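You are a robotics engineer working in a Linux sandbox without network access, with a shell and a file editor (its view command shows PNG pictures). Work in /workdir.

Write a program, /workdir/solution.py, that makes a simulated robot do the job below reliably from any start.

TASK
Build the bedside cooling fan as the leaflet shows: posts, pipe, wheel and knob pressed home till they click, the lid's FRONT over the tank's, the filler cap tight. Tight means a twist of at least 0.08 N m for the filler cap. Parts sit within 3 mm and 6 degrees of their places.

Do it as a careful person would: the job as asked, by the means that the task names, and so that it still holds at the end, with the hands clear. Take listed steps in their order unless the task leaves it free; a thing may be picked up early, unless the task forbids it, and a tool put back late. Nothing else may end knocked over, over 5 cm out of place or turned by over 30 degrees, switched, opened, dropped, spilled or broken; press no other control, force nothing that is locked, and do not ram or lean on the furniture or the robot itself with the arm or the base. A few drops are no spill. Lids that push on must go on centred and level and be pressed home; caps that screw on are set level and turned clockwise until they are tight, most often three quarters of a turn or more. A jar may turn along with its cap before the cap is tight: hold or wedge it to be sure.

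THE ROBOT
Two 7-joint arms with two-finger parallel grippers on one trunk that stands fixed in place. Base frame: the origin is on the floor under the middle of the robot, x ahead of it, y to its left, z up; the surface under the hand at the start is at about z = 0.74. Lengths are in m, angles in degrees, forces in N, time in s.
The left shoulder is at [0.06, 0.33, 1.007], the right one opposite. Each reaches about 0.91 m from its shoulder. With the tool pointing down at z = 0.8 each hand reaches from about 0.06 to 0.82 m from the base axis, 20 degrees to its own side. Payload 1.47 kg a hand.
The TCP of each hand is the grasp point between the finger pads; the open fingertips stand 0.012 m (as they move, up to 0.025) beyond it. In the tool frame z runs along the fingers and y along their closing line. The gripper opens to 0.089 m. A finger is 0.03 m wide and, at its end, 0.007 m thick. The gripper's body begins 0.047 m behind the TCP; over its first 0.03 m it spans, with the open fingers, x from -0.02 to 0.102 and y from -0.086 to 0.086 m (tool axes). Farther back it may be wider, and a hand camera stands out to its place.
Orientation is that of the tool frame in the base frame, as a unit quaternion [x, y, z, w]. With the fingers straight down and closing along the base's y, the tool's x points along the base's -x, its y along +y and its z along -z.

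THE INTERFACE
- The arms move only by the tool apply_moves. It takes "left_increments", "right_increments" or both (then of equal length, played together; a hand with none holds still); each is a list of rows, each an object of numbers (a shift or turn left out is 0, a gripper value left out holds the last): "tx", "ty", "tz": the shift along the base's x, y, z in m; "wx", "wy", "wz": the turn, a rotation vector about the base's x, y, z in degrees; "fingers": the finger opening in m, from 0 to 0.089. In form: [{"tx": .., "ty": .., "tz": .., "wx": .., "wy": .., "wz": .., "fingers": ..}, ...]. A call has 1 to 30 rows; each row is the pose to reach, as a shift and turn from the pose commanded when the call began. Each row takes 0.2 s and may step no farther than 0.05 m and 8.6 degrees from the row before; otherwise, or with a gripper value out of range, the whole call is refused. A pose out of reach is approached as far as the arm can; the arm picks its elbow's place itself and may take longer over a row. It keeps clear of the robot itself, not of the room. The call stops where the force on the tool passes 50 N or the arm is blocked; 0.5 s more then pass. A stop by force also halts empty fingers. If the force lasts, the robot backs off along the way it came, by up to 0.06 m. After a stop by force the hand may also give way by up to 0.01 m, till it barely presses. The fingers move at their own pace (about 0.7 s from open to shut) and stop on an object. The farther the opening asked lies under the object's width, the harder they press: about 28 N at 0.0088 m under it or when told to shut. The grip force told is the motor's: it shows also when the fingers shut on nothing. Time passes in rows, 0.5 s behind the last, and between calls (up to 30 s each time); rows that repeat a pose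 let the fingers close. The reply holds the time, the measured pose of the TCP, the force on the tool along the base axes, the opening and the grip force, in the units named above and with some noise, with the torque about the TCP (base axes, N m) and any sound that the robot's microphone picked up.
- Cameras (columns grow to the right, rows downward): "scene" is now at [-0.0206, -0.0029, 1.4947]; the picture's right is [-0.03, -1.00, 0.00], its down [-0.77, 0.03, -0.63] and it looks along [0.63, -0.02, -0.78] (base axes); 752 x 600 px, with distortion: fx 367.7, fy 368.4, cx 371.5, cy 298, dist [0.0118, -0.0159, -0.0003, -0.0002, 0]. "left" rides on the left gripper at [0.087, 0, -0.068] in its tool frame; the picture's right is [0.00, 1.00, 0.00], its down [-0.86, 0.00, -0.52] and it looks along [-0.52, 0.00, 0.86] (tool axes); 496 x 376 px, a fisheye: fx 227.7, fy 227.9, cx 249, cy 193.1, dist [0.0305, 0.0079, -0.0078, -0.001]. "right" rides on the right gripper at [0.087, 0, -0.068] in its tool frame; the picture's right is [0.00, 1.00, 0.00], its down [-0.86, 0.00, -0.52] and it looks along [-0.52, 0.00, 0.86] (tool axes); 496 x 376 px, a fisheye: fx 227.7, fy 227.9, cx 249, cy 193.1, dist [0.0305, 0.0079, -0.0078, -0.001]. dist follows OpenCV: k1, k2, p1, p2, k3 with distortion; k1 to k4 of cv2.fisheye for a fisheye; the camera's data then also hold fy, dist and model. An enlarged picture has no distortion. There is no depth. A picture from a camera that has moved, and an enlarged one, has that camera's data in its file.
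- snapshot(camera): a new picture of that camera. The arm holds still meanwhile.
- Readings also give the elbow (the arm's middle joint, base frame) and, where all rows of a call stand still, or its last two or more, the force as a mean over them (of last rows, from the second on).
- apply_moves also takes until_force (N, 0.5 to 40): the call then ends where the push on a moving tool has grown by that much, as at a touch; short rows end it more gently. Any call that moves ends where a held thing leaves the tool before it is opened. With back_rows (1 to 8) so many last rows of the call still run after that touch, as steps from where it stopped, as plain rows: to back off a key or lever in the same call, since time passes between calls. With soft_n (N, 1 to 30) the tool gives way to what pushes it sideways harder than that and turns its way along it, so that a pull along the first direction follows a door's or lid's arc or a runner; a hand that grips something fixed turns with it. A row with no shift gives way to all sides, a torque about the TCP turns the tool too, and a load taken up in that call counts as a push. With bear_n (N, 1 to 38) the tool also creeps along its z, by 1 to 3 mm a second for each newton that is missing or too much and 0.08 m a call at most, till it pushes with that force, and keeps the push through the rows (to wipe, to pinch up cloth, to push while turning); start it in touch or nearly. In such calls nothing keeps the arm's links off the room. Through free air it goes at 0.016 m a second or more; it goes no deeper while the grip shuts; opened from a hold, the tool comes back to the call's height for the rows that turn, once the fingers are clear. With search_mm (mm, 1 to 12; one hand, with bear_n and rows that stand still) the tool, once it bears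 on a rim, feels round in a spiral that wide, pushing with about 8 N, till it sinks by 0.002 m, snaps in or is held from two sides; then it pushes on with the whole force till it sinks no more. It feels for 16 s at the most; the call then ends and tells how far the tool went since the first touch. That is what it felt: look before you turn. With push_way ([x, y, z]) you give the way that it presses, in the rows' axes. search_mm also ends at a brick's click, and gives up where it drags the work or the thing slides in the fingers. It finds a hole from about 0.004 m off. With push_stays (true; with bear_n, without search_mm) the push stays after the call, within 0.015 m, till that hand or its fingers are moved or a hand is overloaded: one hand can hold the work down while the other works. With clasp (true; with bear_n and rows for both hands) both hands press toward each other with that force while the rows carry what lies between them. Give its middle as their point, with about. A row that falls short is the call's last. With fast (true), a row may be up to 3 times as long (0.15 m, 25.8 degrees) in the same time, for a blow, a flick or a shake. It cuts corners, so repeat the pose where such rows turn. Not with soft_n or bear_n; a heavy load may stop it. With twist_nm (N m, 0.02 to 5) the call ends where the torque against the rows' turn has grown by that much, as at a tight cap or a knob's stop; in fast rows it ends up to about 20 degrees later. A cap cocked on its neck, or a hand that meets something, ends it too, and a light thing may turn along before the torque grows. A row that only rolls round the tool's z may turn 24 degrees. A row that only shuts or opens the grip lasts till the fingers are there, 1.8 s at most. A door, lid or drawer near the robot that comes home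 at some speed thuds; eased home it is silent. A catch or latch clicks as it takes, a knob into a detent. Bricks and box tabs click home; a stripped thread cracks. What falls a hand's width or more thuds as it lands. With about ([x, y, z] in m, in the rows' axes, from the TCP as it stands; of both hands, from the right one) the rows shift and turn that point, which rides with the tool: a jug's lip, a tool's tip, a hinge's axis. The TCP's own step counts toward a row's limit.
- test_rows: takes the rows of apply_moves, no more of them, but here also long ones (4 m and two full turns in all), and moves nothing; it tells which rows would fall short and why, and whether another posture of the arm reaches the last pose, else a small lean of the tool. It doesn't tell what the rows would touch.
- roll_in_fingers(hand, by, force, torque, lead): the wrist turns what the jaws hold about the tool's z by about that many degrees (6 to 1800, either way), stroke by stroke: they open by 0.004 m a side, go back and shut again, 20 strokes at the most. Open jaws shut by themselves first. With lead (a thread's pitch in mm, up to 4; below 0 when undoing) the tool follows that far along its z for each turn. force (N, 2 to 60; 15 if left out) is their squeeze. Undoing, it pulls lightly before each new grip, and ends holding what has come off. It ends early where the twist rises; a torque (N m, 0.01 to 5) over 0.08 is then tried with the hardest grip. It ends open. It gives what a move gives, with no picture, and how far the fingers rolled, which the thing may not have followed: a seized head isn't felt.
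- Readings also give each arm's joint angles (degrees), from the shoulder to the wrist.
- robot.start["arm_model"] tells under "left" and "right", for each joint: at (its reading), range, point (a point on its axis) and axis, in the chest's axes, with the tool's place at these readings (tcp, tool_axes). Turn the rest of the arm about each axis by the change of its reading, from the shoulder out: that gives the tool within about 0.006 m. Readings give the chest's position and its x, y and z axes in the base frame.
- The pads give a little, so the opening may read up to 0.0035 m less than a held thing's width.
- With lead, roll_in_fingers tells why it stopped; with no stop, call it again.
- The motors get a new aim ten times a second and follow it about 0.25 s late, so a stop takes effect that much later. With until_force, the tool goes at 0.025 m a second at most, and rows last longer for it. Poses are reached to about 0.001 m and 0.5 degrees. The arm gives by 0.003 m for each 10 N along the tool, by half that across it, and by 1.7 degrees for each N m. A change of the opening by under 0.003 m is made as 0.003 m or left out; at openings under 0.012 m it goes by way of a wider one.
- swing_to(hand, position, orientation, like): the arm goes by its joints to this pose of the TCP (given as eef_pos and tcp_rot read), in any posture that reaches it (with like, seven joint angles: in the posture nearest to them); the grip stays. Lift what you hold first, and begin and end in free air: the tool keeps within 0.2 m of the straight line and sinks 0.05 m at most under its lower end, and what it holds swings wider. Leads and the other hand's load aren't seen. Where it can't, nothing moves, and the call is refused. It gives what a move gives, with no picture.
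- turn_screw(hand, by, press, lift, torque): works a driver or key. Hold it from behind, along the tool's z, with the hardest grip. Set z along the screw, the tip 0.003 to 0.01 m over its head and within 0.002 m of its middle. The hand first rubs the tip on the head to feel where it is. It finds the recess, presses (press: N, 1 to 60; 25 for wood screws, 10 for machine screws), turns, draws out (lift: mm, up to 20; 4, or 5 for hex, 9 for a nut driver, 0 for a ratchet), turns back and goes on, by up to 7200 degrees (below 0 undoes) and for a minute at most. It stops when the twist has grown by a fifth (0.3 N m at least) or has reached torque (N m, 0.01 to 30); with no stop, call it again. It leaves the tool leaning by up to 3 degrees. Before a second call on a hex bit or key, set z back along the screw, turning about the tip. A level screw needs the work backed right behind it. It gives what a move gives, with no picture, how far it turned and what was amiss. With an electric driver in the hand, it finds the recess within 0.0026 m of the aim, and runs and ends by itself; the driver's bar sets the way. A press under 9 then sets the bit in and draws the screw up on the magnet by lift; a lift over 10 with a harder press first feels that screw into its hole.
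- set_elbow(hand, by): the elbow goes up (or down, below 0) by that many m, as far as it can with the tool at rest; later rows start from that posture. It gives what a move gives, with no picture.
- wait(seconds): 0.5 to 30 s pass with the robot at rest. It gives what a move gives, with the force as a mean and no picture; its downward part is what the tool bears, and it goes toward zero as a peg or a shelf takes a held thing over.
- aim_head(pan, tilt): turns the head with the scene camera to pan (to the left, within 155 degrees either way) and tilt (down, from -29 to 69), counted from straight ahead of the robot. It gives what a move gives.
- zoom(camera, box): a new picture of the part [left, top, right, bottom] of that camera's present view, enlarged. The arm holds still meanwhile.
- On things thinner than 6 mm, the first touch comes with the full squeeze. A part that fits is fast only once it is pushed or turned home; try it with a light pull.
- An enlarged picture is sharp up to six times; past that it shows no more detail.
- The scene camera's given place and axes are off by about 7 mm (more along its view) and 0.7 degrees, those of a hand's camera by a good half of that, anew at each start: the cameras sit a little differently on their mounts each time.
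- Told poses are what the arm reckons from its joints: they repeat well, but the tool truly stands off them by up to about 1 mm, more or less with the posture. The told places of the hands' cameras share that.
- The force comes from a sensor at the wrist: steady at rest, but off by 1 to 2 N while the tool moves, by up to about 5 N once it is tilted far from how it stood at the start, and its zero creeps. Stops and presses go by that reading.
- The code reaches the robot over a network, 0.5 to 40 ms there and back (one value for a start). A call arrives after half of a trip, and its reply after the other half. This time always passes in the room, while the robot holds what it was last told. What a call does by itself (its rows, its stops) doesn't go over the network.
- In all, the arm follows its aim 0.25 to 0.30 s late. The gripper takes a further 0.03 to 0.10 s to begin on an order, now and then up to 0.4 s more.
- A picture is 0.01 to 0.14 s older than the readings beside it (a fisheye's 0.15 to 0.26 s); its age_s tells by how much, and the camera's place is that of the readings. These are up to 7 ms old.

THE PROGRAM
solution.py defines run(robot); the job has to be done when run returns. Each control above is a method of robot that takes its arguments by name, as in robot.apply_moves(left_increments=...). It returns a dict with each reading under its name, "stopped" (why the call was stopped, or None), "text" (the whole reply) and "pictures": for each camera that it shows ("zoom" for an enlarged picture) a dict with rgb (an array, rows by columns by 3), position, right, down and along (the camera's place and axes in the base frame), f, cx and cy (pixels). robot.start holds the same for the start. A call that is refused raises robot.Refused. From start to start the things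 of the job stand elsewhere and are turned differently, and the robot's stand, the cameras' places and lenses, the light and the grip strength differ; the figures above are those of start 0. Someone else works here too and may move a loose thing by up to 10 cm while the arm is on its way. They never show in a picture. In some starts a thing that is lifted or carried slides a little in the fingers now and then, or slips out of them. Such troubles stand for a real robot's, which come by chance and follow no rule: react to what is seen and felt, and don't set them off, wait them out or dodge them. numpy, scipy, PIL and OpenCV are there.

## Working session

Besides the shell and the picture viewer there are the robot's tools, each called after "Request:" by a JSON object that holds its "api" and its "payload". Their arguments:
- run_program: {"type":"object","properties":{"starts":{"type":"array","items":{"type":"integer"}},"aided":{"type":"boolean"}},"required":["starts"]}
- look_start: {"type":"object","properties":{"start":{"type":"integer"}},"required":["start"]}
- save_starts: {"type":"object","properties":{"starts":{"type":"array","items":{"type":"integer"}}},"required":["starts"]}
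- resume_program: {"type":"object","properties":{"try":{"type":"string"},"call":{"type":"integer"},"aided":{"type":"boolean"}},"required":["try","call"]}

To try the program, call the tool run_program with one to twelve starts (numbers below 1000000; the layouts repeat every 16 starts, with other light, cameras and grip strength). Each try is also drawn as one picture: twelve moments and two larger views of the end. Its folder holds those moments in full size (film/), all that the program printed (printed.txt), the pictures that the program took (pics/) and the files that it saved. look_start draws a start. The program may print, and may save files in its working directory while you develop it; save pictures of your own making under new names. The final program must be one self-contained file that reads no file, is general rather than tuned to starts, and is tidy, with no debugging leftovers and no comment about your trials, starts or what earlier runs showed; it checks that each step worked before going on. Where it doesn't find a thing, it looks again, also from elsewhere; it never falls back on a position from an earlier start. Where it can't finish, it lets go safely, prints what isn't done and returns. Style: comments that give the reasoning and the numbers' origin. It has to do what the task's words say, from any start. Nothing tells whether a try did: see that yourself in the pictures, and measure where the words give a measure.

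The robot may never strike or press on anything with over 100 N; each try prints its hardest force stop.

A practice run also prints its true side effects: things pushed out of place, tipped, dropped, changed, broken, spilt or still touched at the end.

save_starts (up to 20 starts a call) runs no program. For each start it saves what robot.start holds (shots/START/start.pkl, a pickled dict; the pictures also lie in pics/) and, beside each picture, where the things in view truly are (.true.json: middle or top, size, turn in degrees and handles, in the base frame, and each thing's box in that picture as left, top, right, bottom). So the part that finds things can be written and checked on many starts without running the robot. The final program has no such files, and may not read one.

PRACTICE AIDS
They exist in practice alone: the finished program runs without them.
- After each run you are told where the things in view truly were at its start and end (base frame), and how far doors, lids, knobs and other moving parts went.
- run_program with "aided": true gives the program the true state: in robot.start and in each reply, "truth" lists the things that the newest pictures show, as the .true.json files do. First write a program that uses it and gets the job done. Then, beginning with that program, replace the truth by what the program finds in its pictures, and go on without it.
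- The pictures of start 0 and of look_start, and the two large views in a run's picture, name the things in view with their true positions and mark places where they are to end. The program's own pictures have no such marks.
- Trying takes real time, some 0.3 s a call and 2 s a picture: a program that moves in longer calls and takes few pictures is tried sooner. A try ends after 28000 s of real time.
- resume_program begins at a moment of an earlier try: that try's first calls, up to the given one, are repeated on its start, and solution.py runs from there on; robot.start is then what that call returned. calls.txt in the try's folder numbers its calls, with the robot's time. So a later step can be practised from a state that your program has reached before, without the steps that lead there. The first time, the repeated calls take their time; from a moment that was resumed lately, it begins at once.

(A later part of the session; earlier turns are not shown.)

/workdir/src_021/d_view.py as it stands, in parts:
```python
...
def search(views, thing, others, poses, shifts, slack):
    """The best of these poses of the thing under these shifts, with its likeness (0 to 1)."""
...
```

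Request:
{"api": "run_program", "payload": {"starts": [90,91,92,93,94,95,96,97,98,100]}}

```text
start 90: the program ran to its end; ended at 1392 s after 834 calls; force stops 0; side effects: none; picture: runs/021_start90/film.png
truly, at the start (base frame, m): fan tank middle [0.593, 0.023, 0.771], turned -87.0 degrees; pump basket middle [0.512, 0.154, 0.758], turned 43.0 degrees; water pump middle [0.406, 0.004, 0.771], turned -175.0 degrees; level float middle [0.423, -0.497, 0.751], turned -52.0 degrees; fan motor middle [0.427, -0.068, 0.767], turned 53.0 degrees; straw pad middle [0.683, 0.45, 0.815], turned -12.0 degrees; straw pad middle [0.673, 0.405, 0.815], turned -12.0 degrees; straw pad middle [0.664, 0.36, 0.815], turned -12.0 degrees; louvred side panel middle [0.713, 0.278, 0.805], turned -2.0 degrees; louvred side panel middle [0.711, 0.235, 0.805], turned -2.0 degrees; louvred side panel middle [0.71, 0.202, 0.805], turned -2.0 degrees; front grille middle [0.709, 0.164, 0.805], turned -2.0 degrees; fan lid middle [0.592, -0.34, 0.762], turned -86.0 degrees; sprinkler pipe middle [0.44, 0.075, 0.75], turned -118.0 degrees; blower wheel middle [0.752, -0.139, 0.771], turned 87.0 degrees; corner post middle [0.436, 0.423, 0.817], turned -78.0 degrees
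truly, at the end (base frame, m): fan tank middle [0.51, 0.057, 0.771], turned -88.0 degrees; pump basket middle [0.533, 0.081, 0.766], turned 44.0 degrees; water pump middle [0.533, 0.081, 0.783], turned -160.0 degrees; level float middle [0.538, 0.032, 0.783], turned -67.0 degrees; fan motor middle [0.484, 0.055, 0.796], turned 53.0 degrees; straw pad middle [0.568, 0.057, 0.817], turned -89.0 degrees; straw pad middle [0.512, -0.001, 0.817], turned 1.0 degrees; straw pad middle [0.509, 0.114, 0.817], turned 1.0 degrees; louvred side panel middle [0.582, 0.058, 0.839], turned -88.0 degrees; louvred side panel middle [0.513, -0.016, 0.839], turned 1.0 degrees; louvred side panel middle [0.508, 0.129, 0.839], turned 2.0 degrees; front grille middle [0.438, 0.054, 0.839], turned -88.0 degrees; fan lid middle [0.51, 0.056, 0.914], turned -88.0 degrees; sprinkler pipe middle [0.533, 0.081, 0.848], turned -155.0 degrees; blower wheel middle [0.484, 0.055, 0.842], turned 105.0 degrees; corner post middle [0.584, -0.013, 0.831], turned -88.0 degrees
The fan is built.

start 91: the program ran to its end; ended at 1353 s after 783 calls; force stops 0; side effects: none; picture: runs/021_start91/film.png
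truly, at the start (base frame, m): fan tank middle [0.621, 0.128, 0.771], turned -89.0 degrees; pump basket middle [0.414, -0.144, 0.758], turned -87.0 degrees; water pump middle [0.454, 0.038, 0.771], turned 102.0 degrees; level float middle [0.42, -0.394, 0.751], turned -85.0 degrees; fan motor middle [0.491, -0.04, 0.767], turned -61.0 degrees; straw pad middle [0.61, 0.524, 0.815], turned 3.0 degrees; straw pad middle [0.613, 0.478, 0.815], turned 3.0 degrees; straw pad middle [0.616, 0.432, 0.815], turned 3.0 degrees; louvred side panel middle [0.617, 0.373, 0.805], turned 2.0 degrees; louvred side panel middle [0.618, 0.33, 0.805], turned 2.0 degrees; louvred side panel middle [0.619, 0.297, 0.805], turned 2.0 degrees; front grille middle [0.621, 0.259, 0.805], turned 2.0 degrees; fan lid middle [0.629, -0.242, 0.762], turned -94.0 degrees; sprinkler pipe middle [0.446, 0.125, 0.75], turned 156.0 degrees; blower wheel middle [0.632, -0.069, 0.771], turned 59.0 degrees; corner post middle [0.424, 0.505, 0.817], turned -67.0 degrees
truly, at the end (base frame, m): fan tank middle [0.536, 0.129, 0.771], turned -91.0 degrees; pump basket middle [0.561, 0.153, 0.766], turned -43.0 degrees; water pump middle [0.561, 0.153, 0.783], turned 116.0 degrees; level float middle [0.562, 0.102, 0.783], turned -115.0 degrees; fan motor middle [0.51, 0.129, 0.796], turned -32.0 degrees; straw pad middle [0.537, 0.187, 0.817], turned -2.0 degrees; straw pad middle [0.536, 0.072, 0.817], turned -1.0 degrees; straw pad middle [0.594, 0.128, 0.817], turned -91.0 degrees; louvred side panel middle [0.608, 0.129, 0.839], turned -90.0 degrees; louvred side panel middle [0.536, 0.057, 0.839], turned -1.0 degrees; louvred side panel middle [0.538, 0.201, 0.839], turned -1.0 degrees; front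 grille middle [0.464, 0.13, 0.839], turned -91.0 degrees; fan lid middle [0.536, 0.129, 0.914], turned -91.0 degrees; sprinkler pipe middle [0.561, 0.153, 0.848], turned 169.0 degrees; blower wheel middle [0.51, 0.129, 0.842], turned 70.0 degrees; corner post middle [0.465, 0.202, 0.831], turned -91.0 degrees
The fan is built.

start 92: the program ran to its end; ended at 1376 s after 805 calls; force stops 0; side effects: none; picture: runs/021_start92/film.png
truly, at the start (base frame, m): fan tank middle [0.594, 0.104, 0.771], turned -104.0 degrees; pump basket middle [0.445, -0.081, 0.758], turned -180.0 degrees; water pump middle [0.511, -0.163, 0.771], turned 30.0 degrees; level float middle [0.526, -0.458, 0.751], turned 109.0 degrees; fan motor middle [0.41, 0.227, 0.767], turned 40.0 degrees; straw pad middle [0.631, 0.53, 0.815], turned 6.0 degrees; straw pad middle [0.636, 0.484, 0.815], turned 6.0 degrees; straw pad middle [0.641, 0.439, 0.815], turned 6.0 degrees; louvred side panel middle [0.672, 0.359, 0.805], turned 8.0 degrees; louvred side panel middle [0.678, 0.316, 0.805], turned 8.0 degrees; louvred side panel middle [0.682, 0.283, 0.805], turned 8.0 degrees; front grille middle [0.687, 0.245, 0.805], turned 8.0 degrees; fan lid middle [0.638, -0.253, 0.762], turned -92.0 degrees; sprinkler pipe middle [0.516, 0.264, 0.791], turned -90.0 degrees; blower wheel middle [0.647, -0.081, 0.771], turned -90.0 degrees; corner post middle [0.516, 0.464, 0.817], turned -90.0 degrees
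truly, at the end (base frame, m): fan tank middle [0.528, 0.106, 0.771], turned -105.0 degrees; pump basket middle [0.557, 0.123, 0.766], turned -149.0 degrees; water pump middle [0.557, 0.123, 0.783], turned 61.0 degrees; level float middle [0.547, 0.075, 0.783], turned 155.0 degrees; fan motor middle [0.502, 0.113, 0.796], turned 11.0 degrees; straw pad middle [0.543, 0.162, 0.817], turned -15.0 degrees; straw pad middle [0.514, 0.05, 0.817], turned -14.0 degrees; straw pad middle [0.584, 0.092, 0.817], turned -105.0 degrees; louvred side panel middle [0.597, 0.088, 0.839], turned -104.0 degrees; louvred side panel middle [0.511, 0.037, 0.839], turned -14.0 degrees; louvred side panel middle [0.547, 0.176, 0.839], turned -14.0 degrees; front grille middle [0.458, 0.124, 0.839], turned -105.0 degrees; fan lid middle [0.527, 0.106, 0.914], turned -104.0 degrees; sprinkler pipe middle [0.557, 0.123, 0.848], turned -125.0 degrees; blower wheel middle [0.502, 0.113, 0.842], turned -74.0 degrees; corner post middle [0.476, 0.194, 0.831], turned -105.0 degrees
The fan is built.

start 93: the program ran to its end; ended at 1347 s after 787 calls; force stops 0; side effects: none; picture: runs/021_start93/film.png
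truly, at the start (base frame, m): fan tank middle [0.647, -0.04, 0.771], turned -80.0 degrees; pump basket middle [0.437, -0.242, 0.758], turned -12.0 degrees; water pump middle [0.509, -0.234, 0.771], turned 140.0 degrees; level float middle [0.742, -0.177, 0.751], turned -159.0 degrees; fan motor middle [0.43, -0.093, 0.767], turned 155.0 degrees; straw pad middle [0.681, 0.376, 0.815], turned 4.0 degrees; straw pad middle [0.684, 0.33, 0.815], turned 4.0 degrees; straw pad middle [0.687, 0.284, 0.815], turned 4.0 degrees; louvred side panel middle [0.617, 0.223, 0.805], turned 6.0 degrees; louvred side panel middle [0.622, 0.181, 0.805], turned 6.0 degrees; louvred side panel middle [0.625, 0.147, 0.805], turned 6.0 degrees; front grille middle [0.63, 0.11, 0.805], turned 6.0 degrees; fan lid middle [0.68, -0.402, 0.762], turned -84.0 degrees; sprinkler pipe middle [0.477, 0.093, 0.791], turned -83.0 degrees; blower wheel middle [0.583, -0.229, 0.771], turned -95.0 degrees; corner post middle [0.452, 0.291, 0.817], turned -83.0 degrees
truly, at the end (base frame, m): fan tank middle [0.489, -0.039, 0.771], turned -80.0 degrees; pump basket middle [0.509, -0.011, 0.766], turned 41.0 degrees; water pump middle [0.509, -0.011, 0.783], turned 179.0 degrees; level float middle [0.519, -0.061, 0.783], turned -152.0 degrees; fan motor middle [0.462, -0.044, 0.796], turned 147.0 degrees; straw pad middle [0.48, 0.017, 0.817], turned 10.0 degrees; straw pad middle [0.497, -0.096, 0.817], turned 9.0 degrees; straw pad middle [0.546, -0.03, 0.817], turned -80.0 degrees; louvred side panel middle [0.56, -0.027, 0.839], turned -80.0 degrees; louvred side panel middle [0.501, -0.11, 0.839], turned 9.0 degrees; louvred side panel middle [0.476, 0.032, 0.839], turned 10.0 degrees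; front grille middle [0.417, -0.051, 0.839], turned -80.0 degrees; fan lid middle [0.488, -0.04, 0.914], turned -80.0 degrees; sprinkler pipe middle [0.509, -0.011, 0.848], turned 140.0 degrees; blower wheel middle [0.462, -0.044, 0.842], turned -82.0 degrees; corner post middle [0.405, 0.019, 0.831], turned -81.0 degrees
The fan is built.

start 94: the program ran to its end; ended at 1529 s after 885 calls; force stops 0; side effects: none; picture: runs/021_start94/film.png
truly, at the start (base frame, m): fan tank middle [0.706, -0.003, 0.771], turned -89.0 degrees; pump basket middle [0.562, -0.065, 0.758], turned 148.0 degrees; water pump middle [0.588, -0.389, 0.771], turned 9.0 degrees; level float middle [0.575, 0.084, 0.751], turned 90.0 degrees; fan motor middle [0.847, -0.01, 0.767], turned -84.0 degrees; straw pad middle [0.725, 0.429, 0.815], turned -17.0 degrees; straw pad middle [0.711, 0.385, 0.815], turned -17.0 degrees; straw pad middle [0.698, 0.341, 0.815], turned -17.0 degrees; louvred side panel middle [0.694, 0.256, 0.805], turned 6.0 degrees; louvred side panel middle [0.699, 0.214, 0.805], turned 6.0 degrees; louvred side panel middle [0.703, 0.18, 0.805], turned 6.0 degrees; front grille middle [0.707, 0.143, 0.805], turned 6.0 degrees; fan lid middle [0.73, -0.355, 0.762], turned 105.0 degrees; sprinkler pipe middle [0.538, 0.146, 0.75], turned 177.0 degrees; blower wheel middle [0.773, -0.146, 0.771], turned -62.0 degrees; corner post middle [0.546, 0.418, 0.817], turned -90.0 degrees
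truly, at the end (base frame, m): fan tank middle [0.568, -0.001, 0.771], turned -89.0 degrees; pump basket middle [0.59, 0.024, 0.766], turned -165.0 degrees; water pump middle [0.59, 0.024, 0.783], turned 85.0 degrees; level float middle [0.595, -0.026, 0.783], turned 103.0 degrees; fan motor middle [0.541, -0.002, 0.796], turned -119.0 degrees; straw pad middle [0.626, 0.0, 0.817], turned -88.0 degrees; straw pad middle [0.569, -0.059, 0.817], turned 1.0 degrees; straw pad middle [0.566, 0.056, 0.817], turned 1.0 degrees; louvred side panel middle [0.639, 0.0, 0.839], turned -89.0 degrees; louvred side panel middle [0.569, -0.073, 0.839], turned 1.0 degrees; louvred side panel middle [0.566, 0.071, 0.839], turned 1.0 degrees; front grille middle [0.496, -0.003, 0.839], turned -89.0 degrees; fan lid middle [0.567, -0.001, 0.914], turned -89.0 degrees; sprinkler pipe middle [0.59, 0.024, 0.848], turned 163.0 degrees; blower wheel middle [0.541, -0.002, 0.842], turned -45.0 degrees; corner post middle [0.494, 0.07, 0.831], turned -88.0 degrees
motor: it has slipped out of the fingers
The fan is built.

start 95: the program ran to its end; ended at 1424 s after 839 calls; force stops 0; side effects: none; picture: runs/021_start95/film.png
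truly, at the start (base frame, m): fan tank middle [0.629, 0.122, 0.771], turned -100.0 degrees; pump basket middle [0.434, 0.253, 0.758], turned 106.0 degrees; water pump middle [0.438, 0.04, 0.771], turned -47.0 degrees; level float middle [0.445, -0.081, 0.751], turned -160.0 degrees; fan motor middle [0.436, 0.145, 0.767], turned -128.0 degrees; straw pad middle [0.614, 0.53, 0.815], turned 13.0 degrees; straw pad middle [0.624, 0.485, 0.815], turned 13.0 degrees; straw pad middle [0.634, 0.44, 0.815], turned 13.0 degrees; louvred side panel middle [0.681, 0.368, 0.805], turned 6.0 degrees; louvred side panel middle [0.686, 0.326, 0.805], turned 6.0 degrees; louvred side panel middle [0.689, 0.293, 0.805], turned 6.0 degrees; front grille middle [0.694, 0.255, 0.805], turned 6.0 degrees; fan lid middle [0.608, -0.268, 0.762], turned -85.0 degrees; sprinkler pipe middle [0.503, 0.274, 0.791], turned -92.0 degrees; blower wheel middle [0.577, -0.112, 0.771], turned -51.0 degrees; corner post middle [0.51, 0.473, 0.817], turned -92.0 degrees
truly, at the end (base frame, m): fan tank middle [0.533, 0.121, 0.771], turned -101.0 degrees; pump basket middle [0.562, 0.14, 0.766], turned 95.0 degrees; water pump middle [0.563, 0.14, 0.783], turned -28.0 degrees; level float middle [0.555, 0.09, 0.783], turned -139.0 degrees; fan motor middle [0.508, 0.126, 0.796], turned -129.0 degrees; straw pad middle [0.545, 0.178, 0.817], turned -11.0 degrees; straw pad middle [0.523, 0.065, 0.817], turned -11.0 degrees; straw pad middle [0.59, 0.11, 0.817], turned -101.0 degrees; louvred side panel middle [0.604, 0.108, 0.839], turned -101.0 degrees; louvred side panel middle [0.52, 0.05, 0.839], turned -11.0 degrees; louvred side panel middle [0.548, 0.192, 0.839], turned -11.0 degrees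; front grille middle [0.463, 0.134, 0.839], turned -101.0 degrees; fan lid middle [0.533, 0.122, 0.914], turned -101.0 degrees; sprinkler pipe middle [0.563, 0.14, 0.848], turned 8.0 degrees; blower wheel middle [0.508, 0.126, 0.842], turned -43.0 degrees; corner post middle [0.476, 0.206, 0.831], turned -101.0 degrees
motor: the fingers missed it
The fan is built.

start 96: the program ran to its end; ended at 1457 s after 830 calls; force stops 0; side effects: none; picture: runs/021_start96/film.png
truly, at the start (base frame, m): fan tank middle [0.646, 0.006, 0.771], turned -95.0 degrees; pump basket middle [0.472, -0.017, 0.758], turned -48.0 degrees; water pump middle [0.68, -0.485, 0.771], turned -41.0 degrees; level float middle [0.568, -0.545, 0.751], turned -110.0 degrees; fan motor middle [0.801, -0.109, 0.767], turned 15.0 degrees; straw pad middle [0.695, 0.447, 0.815], turned 8.0 degrees; straw pad middle [0.701, 0.401, 0.815], turned 8.0 degrees; straw pad middle [0.707, 0.356, 0.815], turned 8.0 degrees; louvred side panel middle [0.622, 0.276, 0.805], turned 8.0 degrees; louvred side panel middle [0.627, 0.234, 0.805], turned 8.0 degrees; louvred side panel middle [0.632, 0.2, 0.805], turned 8.0 degrees; front grille middle [0.636, 0.163, 0.805], turned 8.0 degrees; fan lid middle [0.723, -0.336, 0.762], turned -79.0 degrees; sprinkler pipe middle [0.473, 0.08, 0.75], turned 66.0 degrees; blower wheel middle [0.643, -0.172, 0.771], turned 57.0 degrees; corner post middle [0.49, 0.431, 0.817], turned -88.0 degrees
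truly, at the end (base frame, m): fan tank middle [0.544, 0.036, 0.771], turned -96.0 degrees; pump basket middle [0.572, 0.058, 0.766], turned -25.0 degrees; fan motor middle [0.518, 0.039, 0.796], turned -6.0 degrees; straw pad middle [0.55, 0.093, 0.817], turned -5.0 degrees; straw pad middle [0.538, -0.021, 0.817], turned -7.0 degrees; straw pad middle [0.601, 0.03, 0.817], turned -97.0 degrees; louvred side panel middle [0.616, 0.028, 0.839], turned -97.0 degrees; louvred side panel middle [0.537, -0.036, 0.839], turned -6.0 degrees; louvred side panel middle [0.553, 0.108, 0.839], turned -6.0 degrees; front grille middle [0.473, 0.044, 0.839], turned -96.0 degrees; fan lid middle [0.544, 0.035, 0.914], turned -96.0 degrees; sprinkler pipe middle [0.572, 0.057, 0.848], turned -158.0 degrees; blower wheel middle [0.518, 0.039, 0.842], turned 69.0 degrees; corner post middle [0.481, 0.116, 0.831], turned -96.0 degrees; corner post middle [0.465, -0.027, 0.831], turned -96.0 degrees; corner post middle [0.624, 0.1, 0.831], turned -97.0 degrees
wheel: the fingers missed it
The fan is built.

start 97: the program ran to its end; ended at 1306 s after 769 calls; force stops 0; side effects: none; picture: runs/021_start97/film.png
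truly, at the start (base frame, m): fan tank middle [0.648, 0.082, 0.771], turned -100.0 degrees; pump basket middle [0.416, 0.129, 0.758], turned -170.0 degrees; water pump middle [0.508, 0.063, 0.771], turned -163.0 degrees; level float middle [0.459, -0.007, 0.751], turned -164.0 degrees; fan motor middle [0.494, -0.273, 0.767], turned 73.0 degrees; straw pad middle [0.624, 0.537, 0.815], turned -27.0 degrees; straw pad middle [0.604, 0.496, 0.815], turned -27.0 degrees; straw pad middle [0.583, 0.455, 0.815], turned -27.0 degrees; louvred side panel middle [0.572, 0.381, 0.805], turned 2.0 degrees; louvred side panel middle [0.574, 0.338, 0.805], turned 2.0 degrees; louvred side panel middle [0.575, 0.305, 0.805], turned 2.0 degrees; front grille middle [0.577, 0.267, 0.805], turned 2.0 degrees; fan lid middle [0.649, -0.247, 0.762], turned -78.0 degrees; sprinkler pipe middle [0.503, 0.169, 0.75], turned -64.0 degrees; blower wheel middle [0.663, -0.076, 0.771], turned 17.0 degrees; corner post middle [0.456, 0.481, 0.817], turned -99.0 degrees
truly, at the end (base frame, m): fan tank middle [0.532, 0.12, 0.771], turned -101.0 degrees; pump basket middle [0.561, 0.139, 0.766], turned 178.0 degrees; water pump middle [0.561, 0.138, 0.783], turned -161.0 degrees; level float middle [0.553, 0.089, 0.783], turned -145.0 degrees; fan motor middle [0.506, 0.125, 0.796], turned 60.0 degrees; straw pad middle [0.588, 0.109, 0.817], turned -102.0 degrees; straw pad middle [0.52, 0.064, 0.817], turned -11.0 degrees; straw pad middle [0.544, 0.177, 0.817], turned -11.0 degrees; louvred side panel middle [0.603, 0.105, 0.839], turned -101.0 degrees; louvred side panel middle [0.519, 0.05, 0.839], turned -11.0 degrees; louvred side panel middle [0.546, 0.191, 0.839], turned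 -11.0 degrees; front grille middle [0.462, 0.134, 0.839], turned -101.0 degrees; fan lid middle [0.532, 0.12, 0.914], turned -101.0 degrees; sprinkler pipe middle [0.561, 0.138, 0.848], turned -130.0 degrees; blower wheel middle [0.506, 0.125, 0.842], turned 18.0 degrees; corner post middle [0.476, 0.205, 0.831], turned -101.0 degrees
The fan is built.

start 98: the program ran to its end; ended at 1327 s after 774 calls; force stops 0; side effects: none; picture: runs/021_start98/film.png
truly, at the start (base frame, m): fan tank middle [0.703, 0.095, 0.771], turned -83.0 degrees; pump basket middle [0.503, -0.078, 0.758], turned 56.0 degrees; water pump middle [0.558, 0.047, 0.771], turned 14.0 degrees; level float middle [0.527, 0.152, 0.751], turned 14.0 degrees; fan motor middle [0.569, -0.061, 0.767], turned 169.0 degrees; straw pad middle [0.735, 0.501, 0.815], turned -29.0 degrees; straw pad middle [0.712, 0.461, 0.815], turned -29.0 degrees; straw pad middle [0.69, 0.421, 0.815], turned -29.0 degrees; louvred side panel middle [0.682, 0.34, 0.805], turned -2.0 degrees; louvred side panel middle [0.681, 0.297, 0.805], turned -2.0 degrees; louvred side panel middle [0.68, 0.264, 0.805], turned -2.0 degrees; front grille middle [0.679, 0.226, 0.805], turned -2.0 degrees; fan lid middle [0.633, -0.266, 0.762], turned -88.0 degrees; sprinkler pipe middle [0.523, 0.242, 0.791], turned -76.0 degrees; blower wheel middle [0.72, -0.091, 0.771], turned 56.0 degrees; corner post middle [0.473, 0.436, 0.817], turned -76.0 degrees
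truly, at the end (base frame, m): fan tank middle [0.52, 0.095, 0.771], turned -84.0 degrees; pump basket middle [0.542, 0.122, 0.766], turned 92.0 degrees; water pump middle [0.543, 0.122, 0.783], turned 20.0 degrees; level float middle [0.55, 0.072, 0.783], turned -40.0 degrees; fan motor middle [0.494, 0.093, 0.796], turned -167.0 degrees; straw pad middle [0.577, 0.101, 0.817], turned -84.0 degrees; straw pad middle [0.526, 0.038, 0.817], turned 6.0 degrees; straw pad middle [0.514, 0.152, 0.817], turned 6.0 degrees; louvred side panel middle [0.591, 0.102, 0.839], turned -84.0 degrees; louvred side panel middle [0.527, 0.024, 0.839], turned 6.0 degrees; louvred side panel middle [0.513, 0.167, 0.839], turned 6.0 degrees; front grille middle [0.449, 0.088, 0.839], turned -84.0 degrees; fan lid middle [0.52, 0.095, 0.914], turned -84.0 degrees; sprinkler pipe middle [0.543, 0.122, 0.848], turned -66.0 degrees; blower wheel middle [0.494, 0.093, 0.842], turned 53.0 degrees; corner post middle [0.441, 0.159, 0.831], turned -84.0 degrees
The fan is built.

start 100: the program ran to its end; ended at 1340 s after 788 calls; force stops 0; side effects: none; picture: runs/021_start100/film.png
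truly, at the start (base frame, m): fan tank middle [0.685, 0.059, 0.771], turned -110.0 degrees; pump basket middle [0.436, 0.098, 0.758], turned -65.0 degrees; water pump middle [0.51, -0.424, 0.771], turned -81.0 degrees; level float middle [0.486, -0.12, 0.751], turned 86.0 degrees; fan motor middle [0.576, -0.098, 0.767], turned 7.0 degrees; straw pad middle [0.751, 0.474, 0.815], turned 16.0 degrees; straw pad middle [0.764, 0.43, 0.815], turned 16.0 degrees; straw pad middle [0.777, 0.386, 0.815], turned 16.0 degrees; louvred side panel middle [0.703, 0.318, 0.805], turned -3.0 degrees; louvred side panel middle [0.701, 0.276, 0.805], turned -3.0 degrees; louvred side panel middle [0.699, 0.242, 0.805], turned -3.0 degrees; front grille middle [0.697, 0.204, 0.805], turned -3.0 degrees; fan lid middle [0.714, -0.24, 0.762], turned -86.0 degrees; sprinkler pipe middle [0.521, 0.087, 0.75], turned -56.0 degrees; blower wheel middle [0.714, -0.098, 0.771], turned -92.0 degrees; corner post middle [0.537, 0.428, 0.817], turned -107.0 degrees
truly, at the end (base frame, m): fan tank middle [0.533, 0.096, 0.771], turned -96.0 degrees; pump basket middle [0.56, 0.118, 0.766], turned 4.0 degrees; water pump middle [0.56, 0.117, 0.783], turned -73.0 degrees; level float middle [0.556, 0.068, 0.783], turned 107.0 degrees; fan motor middle [0.505, 0.099, 0.796], turned 45.0 degrees; straw pad middle [0.539, 0.154, 0.817], turned -6.0 degrees; straw pad middle [0.527, 0.039, 0.817], turned -6.0 degrees; straw pad middle [0.59, 0.09, 0.817], turned -96.0 degrees; louvred side panel middle [0.604, 0.088, 0.839], turned -96.0 degrees; louvred side panel middle [0.524, 0.025, 0.839], turned -6.0 degrees; louvred side panel middle [0.54, 0.168, 0.839], turned -6.0 degrees; front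 grille middle [0.461, 0.104, 0.839], turned -96.0 degrees; fan lid middle [0.532, 0.096, 0.914], turned -96.0 degrees; sprinkler pipe middle [0.56, 0.117, 0.848], turned -88.0 degrees; blower wheel middle [0.505, 0.099, 0.842], turned -53.0 degrees; corner post middle [0.469, 0.176, 0.831], turned -96.0 degrees
The fan is built.
```

```bash
cd /workdir && rm -rf src_021 && cp -r src src_021
cat > tools/check.py <<'E'
import sys,glob,re
for d in sorted(glob.glob('/workdir/runs/%s_*'%sys.argv[1])):
    step=None; snaps=[]; out=''
    for l in open(d+'/log.txt'):
        m=re.search(r'STEP (\d+)',l)
        if m: step=int(m[1])
        if "'heard'" in l: snaps.append('%d%s'%(step,re.search(r"'heard': '([^']*)'",l)[1].replace('snap','')))
        if 'push_home roll' in l: out+=' roll '+('TIGHT' if 'torque asked' in l else 'NOT')+l.strip()[-32:]
        if 'confirm lid' in l or 'confirm knob' in l: out+=' '+re.sub(' +',' ',l[l.index('confirm')+8:].strip())
    print(d[-8:],' '.join(snaps),out)
E
python3 tools/check.py 021; ls runs/021_start90/film
```

```text
start100 4 5 9 10 11 12 18  lid [-0.16 0.17 1.22] [ 0.68 -0.17 -0.09] roll TIGHTd for 706.00 [ 1.22 -1.09 -4.4 ]
_start90 4 5 9 10 11 12 18  lid [-0.71 0.39 1.28] [0.57 0.52 0.24] roll TIGHTd for 728.00 [ 0.53 -1.13 -4.12]
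_start91 4 5 9 10 11 12 18  lid [-0.15 0. 0.67] [0.31 0.48 0.02] roll TIGHTd for 729.00 [ 1.01 -1.72 -4.81]
_start92 4 5 9 10 11 12 18  lid [-0.29 -0.09 0.62] [0.45 0.27 0.09] roll TIGHTd for 713.00 [ 0.73 -0.62 -4.55]
_start93 4 5 9 10 11 12 18  lid [-0.08 0.14 0.96] [ 0.49 0.42 -0.16] roll TIGHTd for 727.00 [ 1.66 -1.48 -4.88]
_start94 4 5 9 10 11 12 18  lid [-0.37 0.9 0.27] [ 0.18 0.63 -0.07] roll TIGHTd for 730.00 [-0.13 -0.84 -4.3 ]
_start95 4 5 9 10 11 12 18  lid [-0.66 0.87 0.81] [0.52 0.68 0.05] roll TIGHTd for 680.00 [ 0.92  0.03 -3.57]
_start96 4 5 9 10 11 12 18  lid [0.15 0.26 0.99] [ 0.32 0.31 -0.17] roll TIGHTd for 730.00 [ 1.55 -0.56 -2.83]
_start97 4 5 9 10 11 12 18  lid [ 0.71 -0.08 0.89] [0.55 0.22 0.05] roll TIGHTd for 686.00 [ 0.03 -1.24 -3.43]
_start98 4 5 9 10 11 12 18  lid [-0.57 0.2 0.55] [-0. 0.9 0.24] roll TIGHTd for 679.00 [ 0.79 -0.59 -3.53]
00_0s.png
01_65s.png
02_104s.png
03_160s.png
04_226s.png
05_316s.png
06_456s.png
07_651s.png
08_893s.png
09_1045s.png
10_1225s.png
11_1392s.png
```

View /workdir/runs/021_start94/film.png

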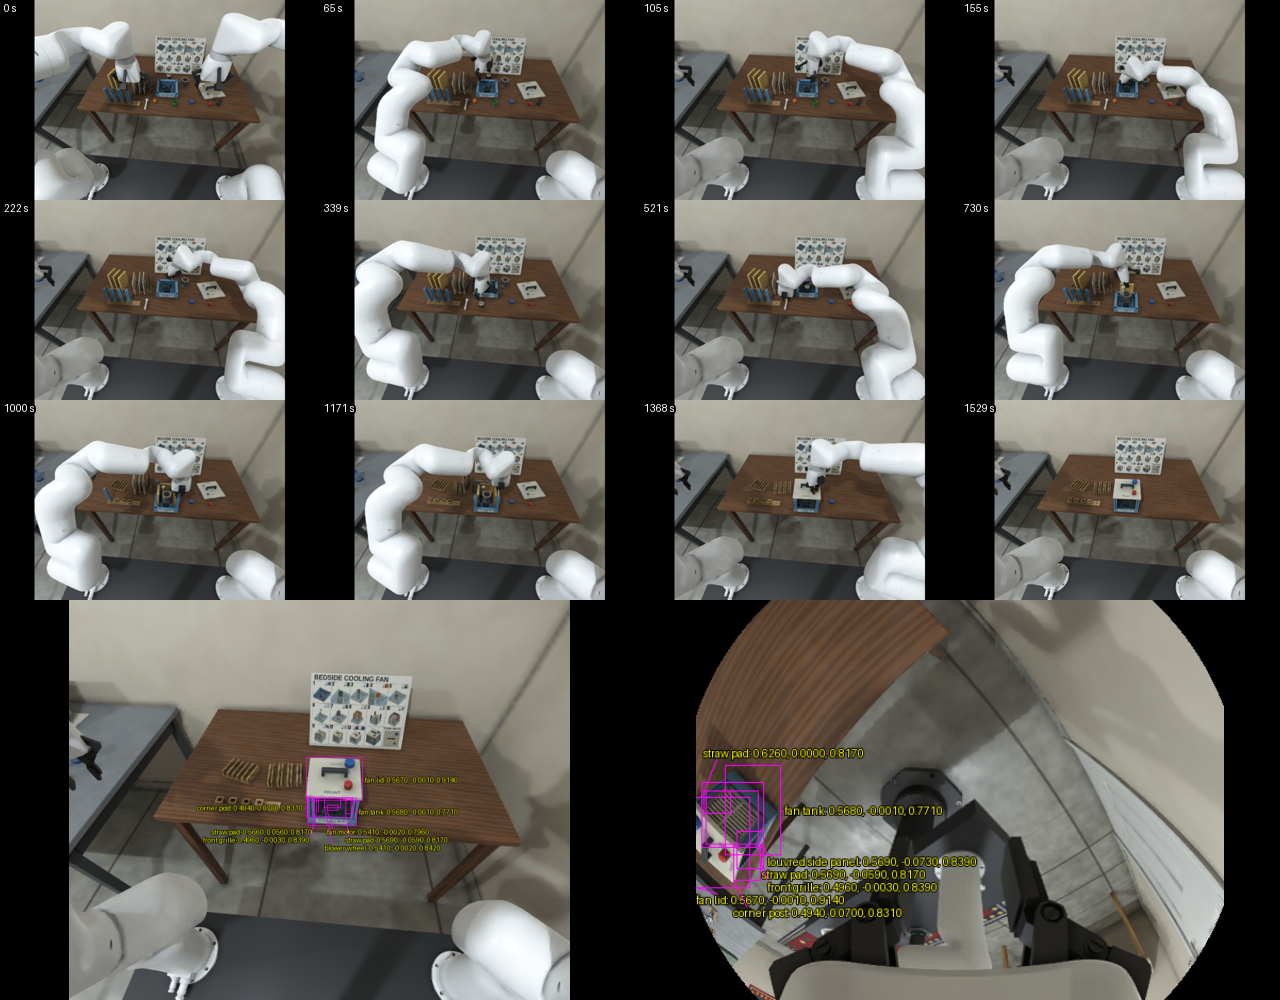

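```bash
cd /workdir && wc -l src/* && cat build.sh
```

```text
   112 src/a_head.py
   178 src/b_shapes.py
    88 src/c_parts.py
   263 src/d_view.py
   117 src/e_survey.py
   302 src/f_arm.py
   176 src/g_plan.py
   353 src/h_bench.py
   522 src/i_job.py
    87 src/z_dev.py
  2198 total
#!/bin/bash
# build.sh [dev [extra python]] | resume RUN STEP [extra] : concatenates src -> solution.py
cd /workdir
if [ "$1" = dev ]; then cat src/[a-z]_*.py > solution.py; echo "$2" >> solution.py
elif [ "$1" = resume ]; then cat src/[a-z]_*.py > solution.py; f=runs/$2/state$(printf %02d $3).txt; echo "_STATE=$(cat $f)" >> solution.py; echo "$4" >> solution.py; head -c 16 $f; echo
else cat src/[a-y]_*.py | grep -v 'DEV(' > solution.py; fi
python3 -m py_compile solution.py && wc -l solution.py
```

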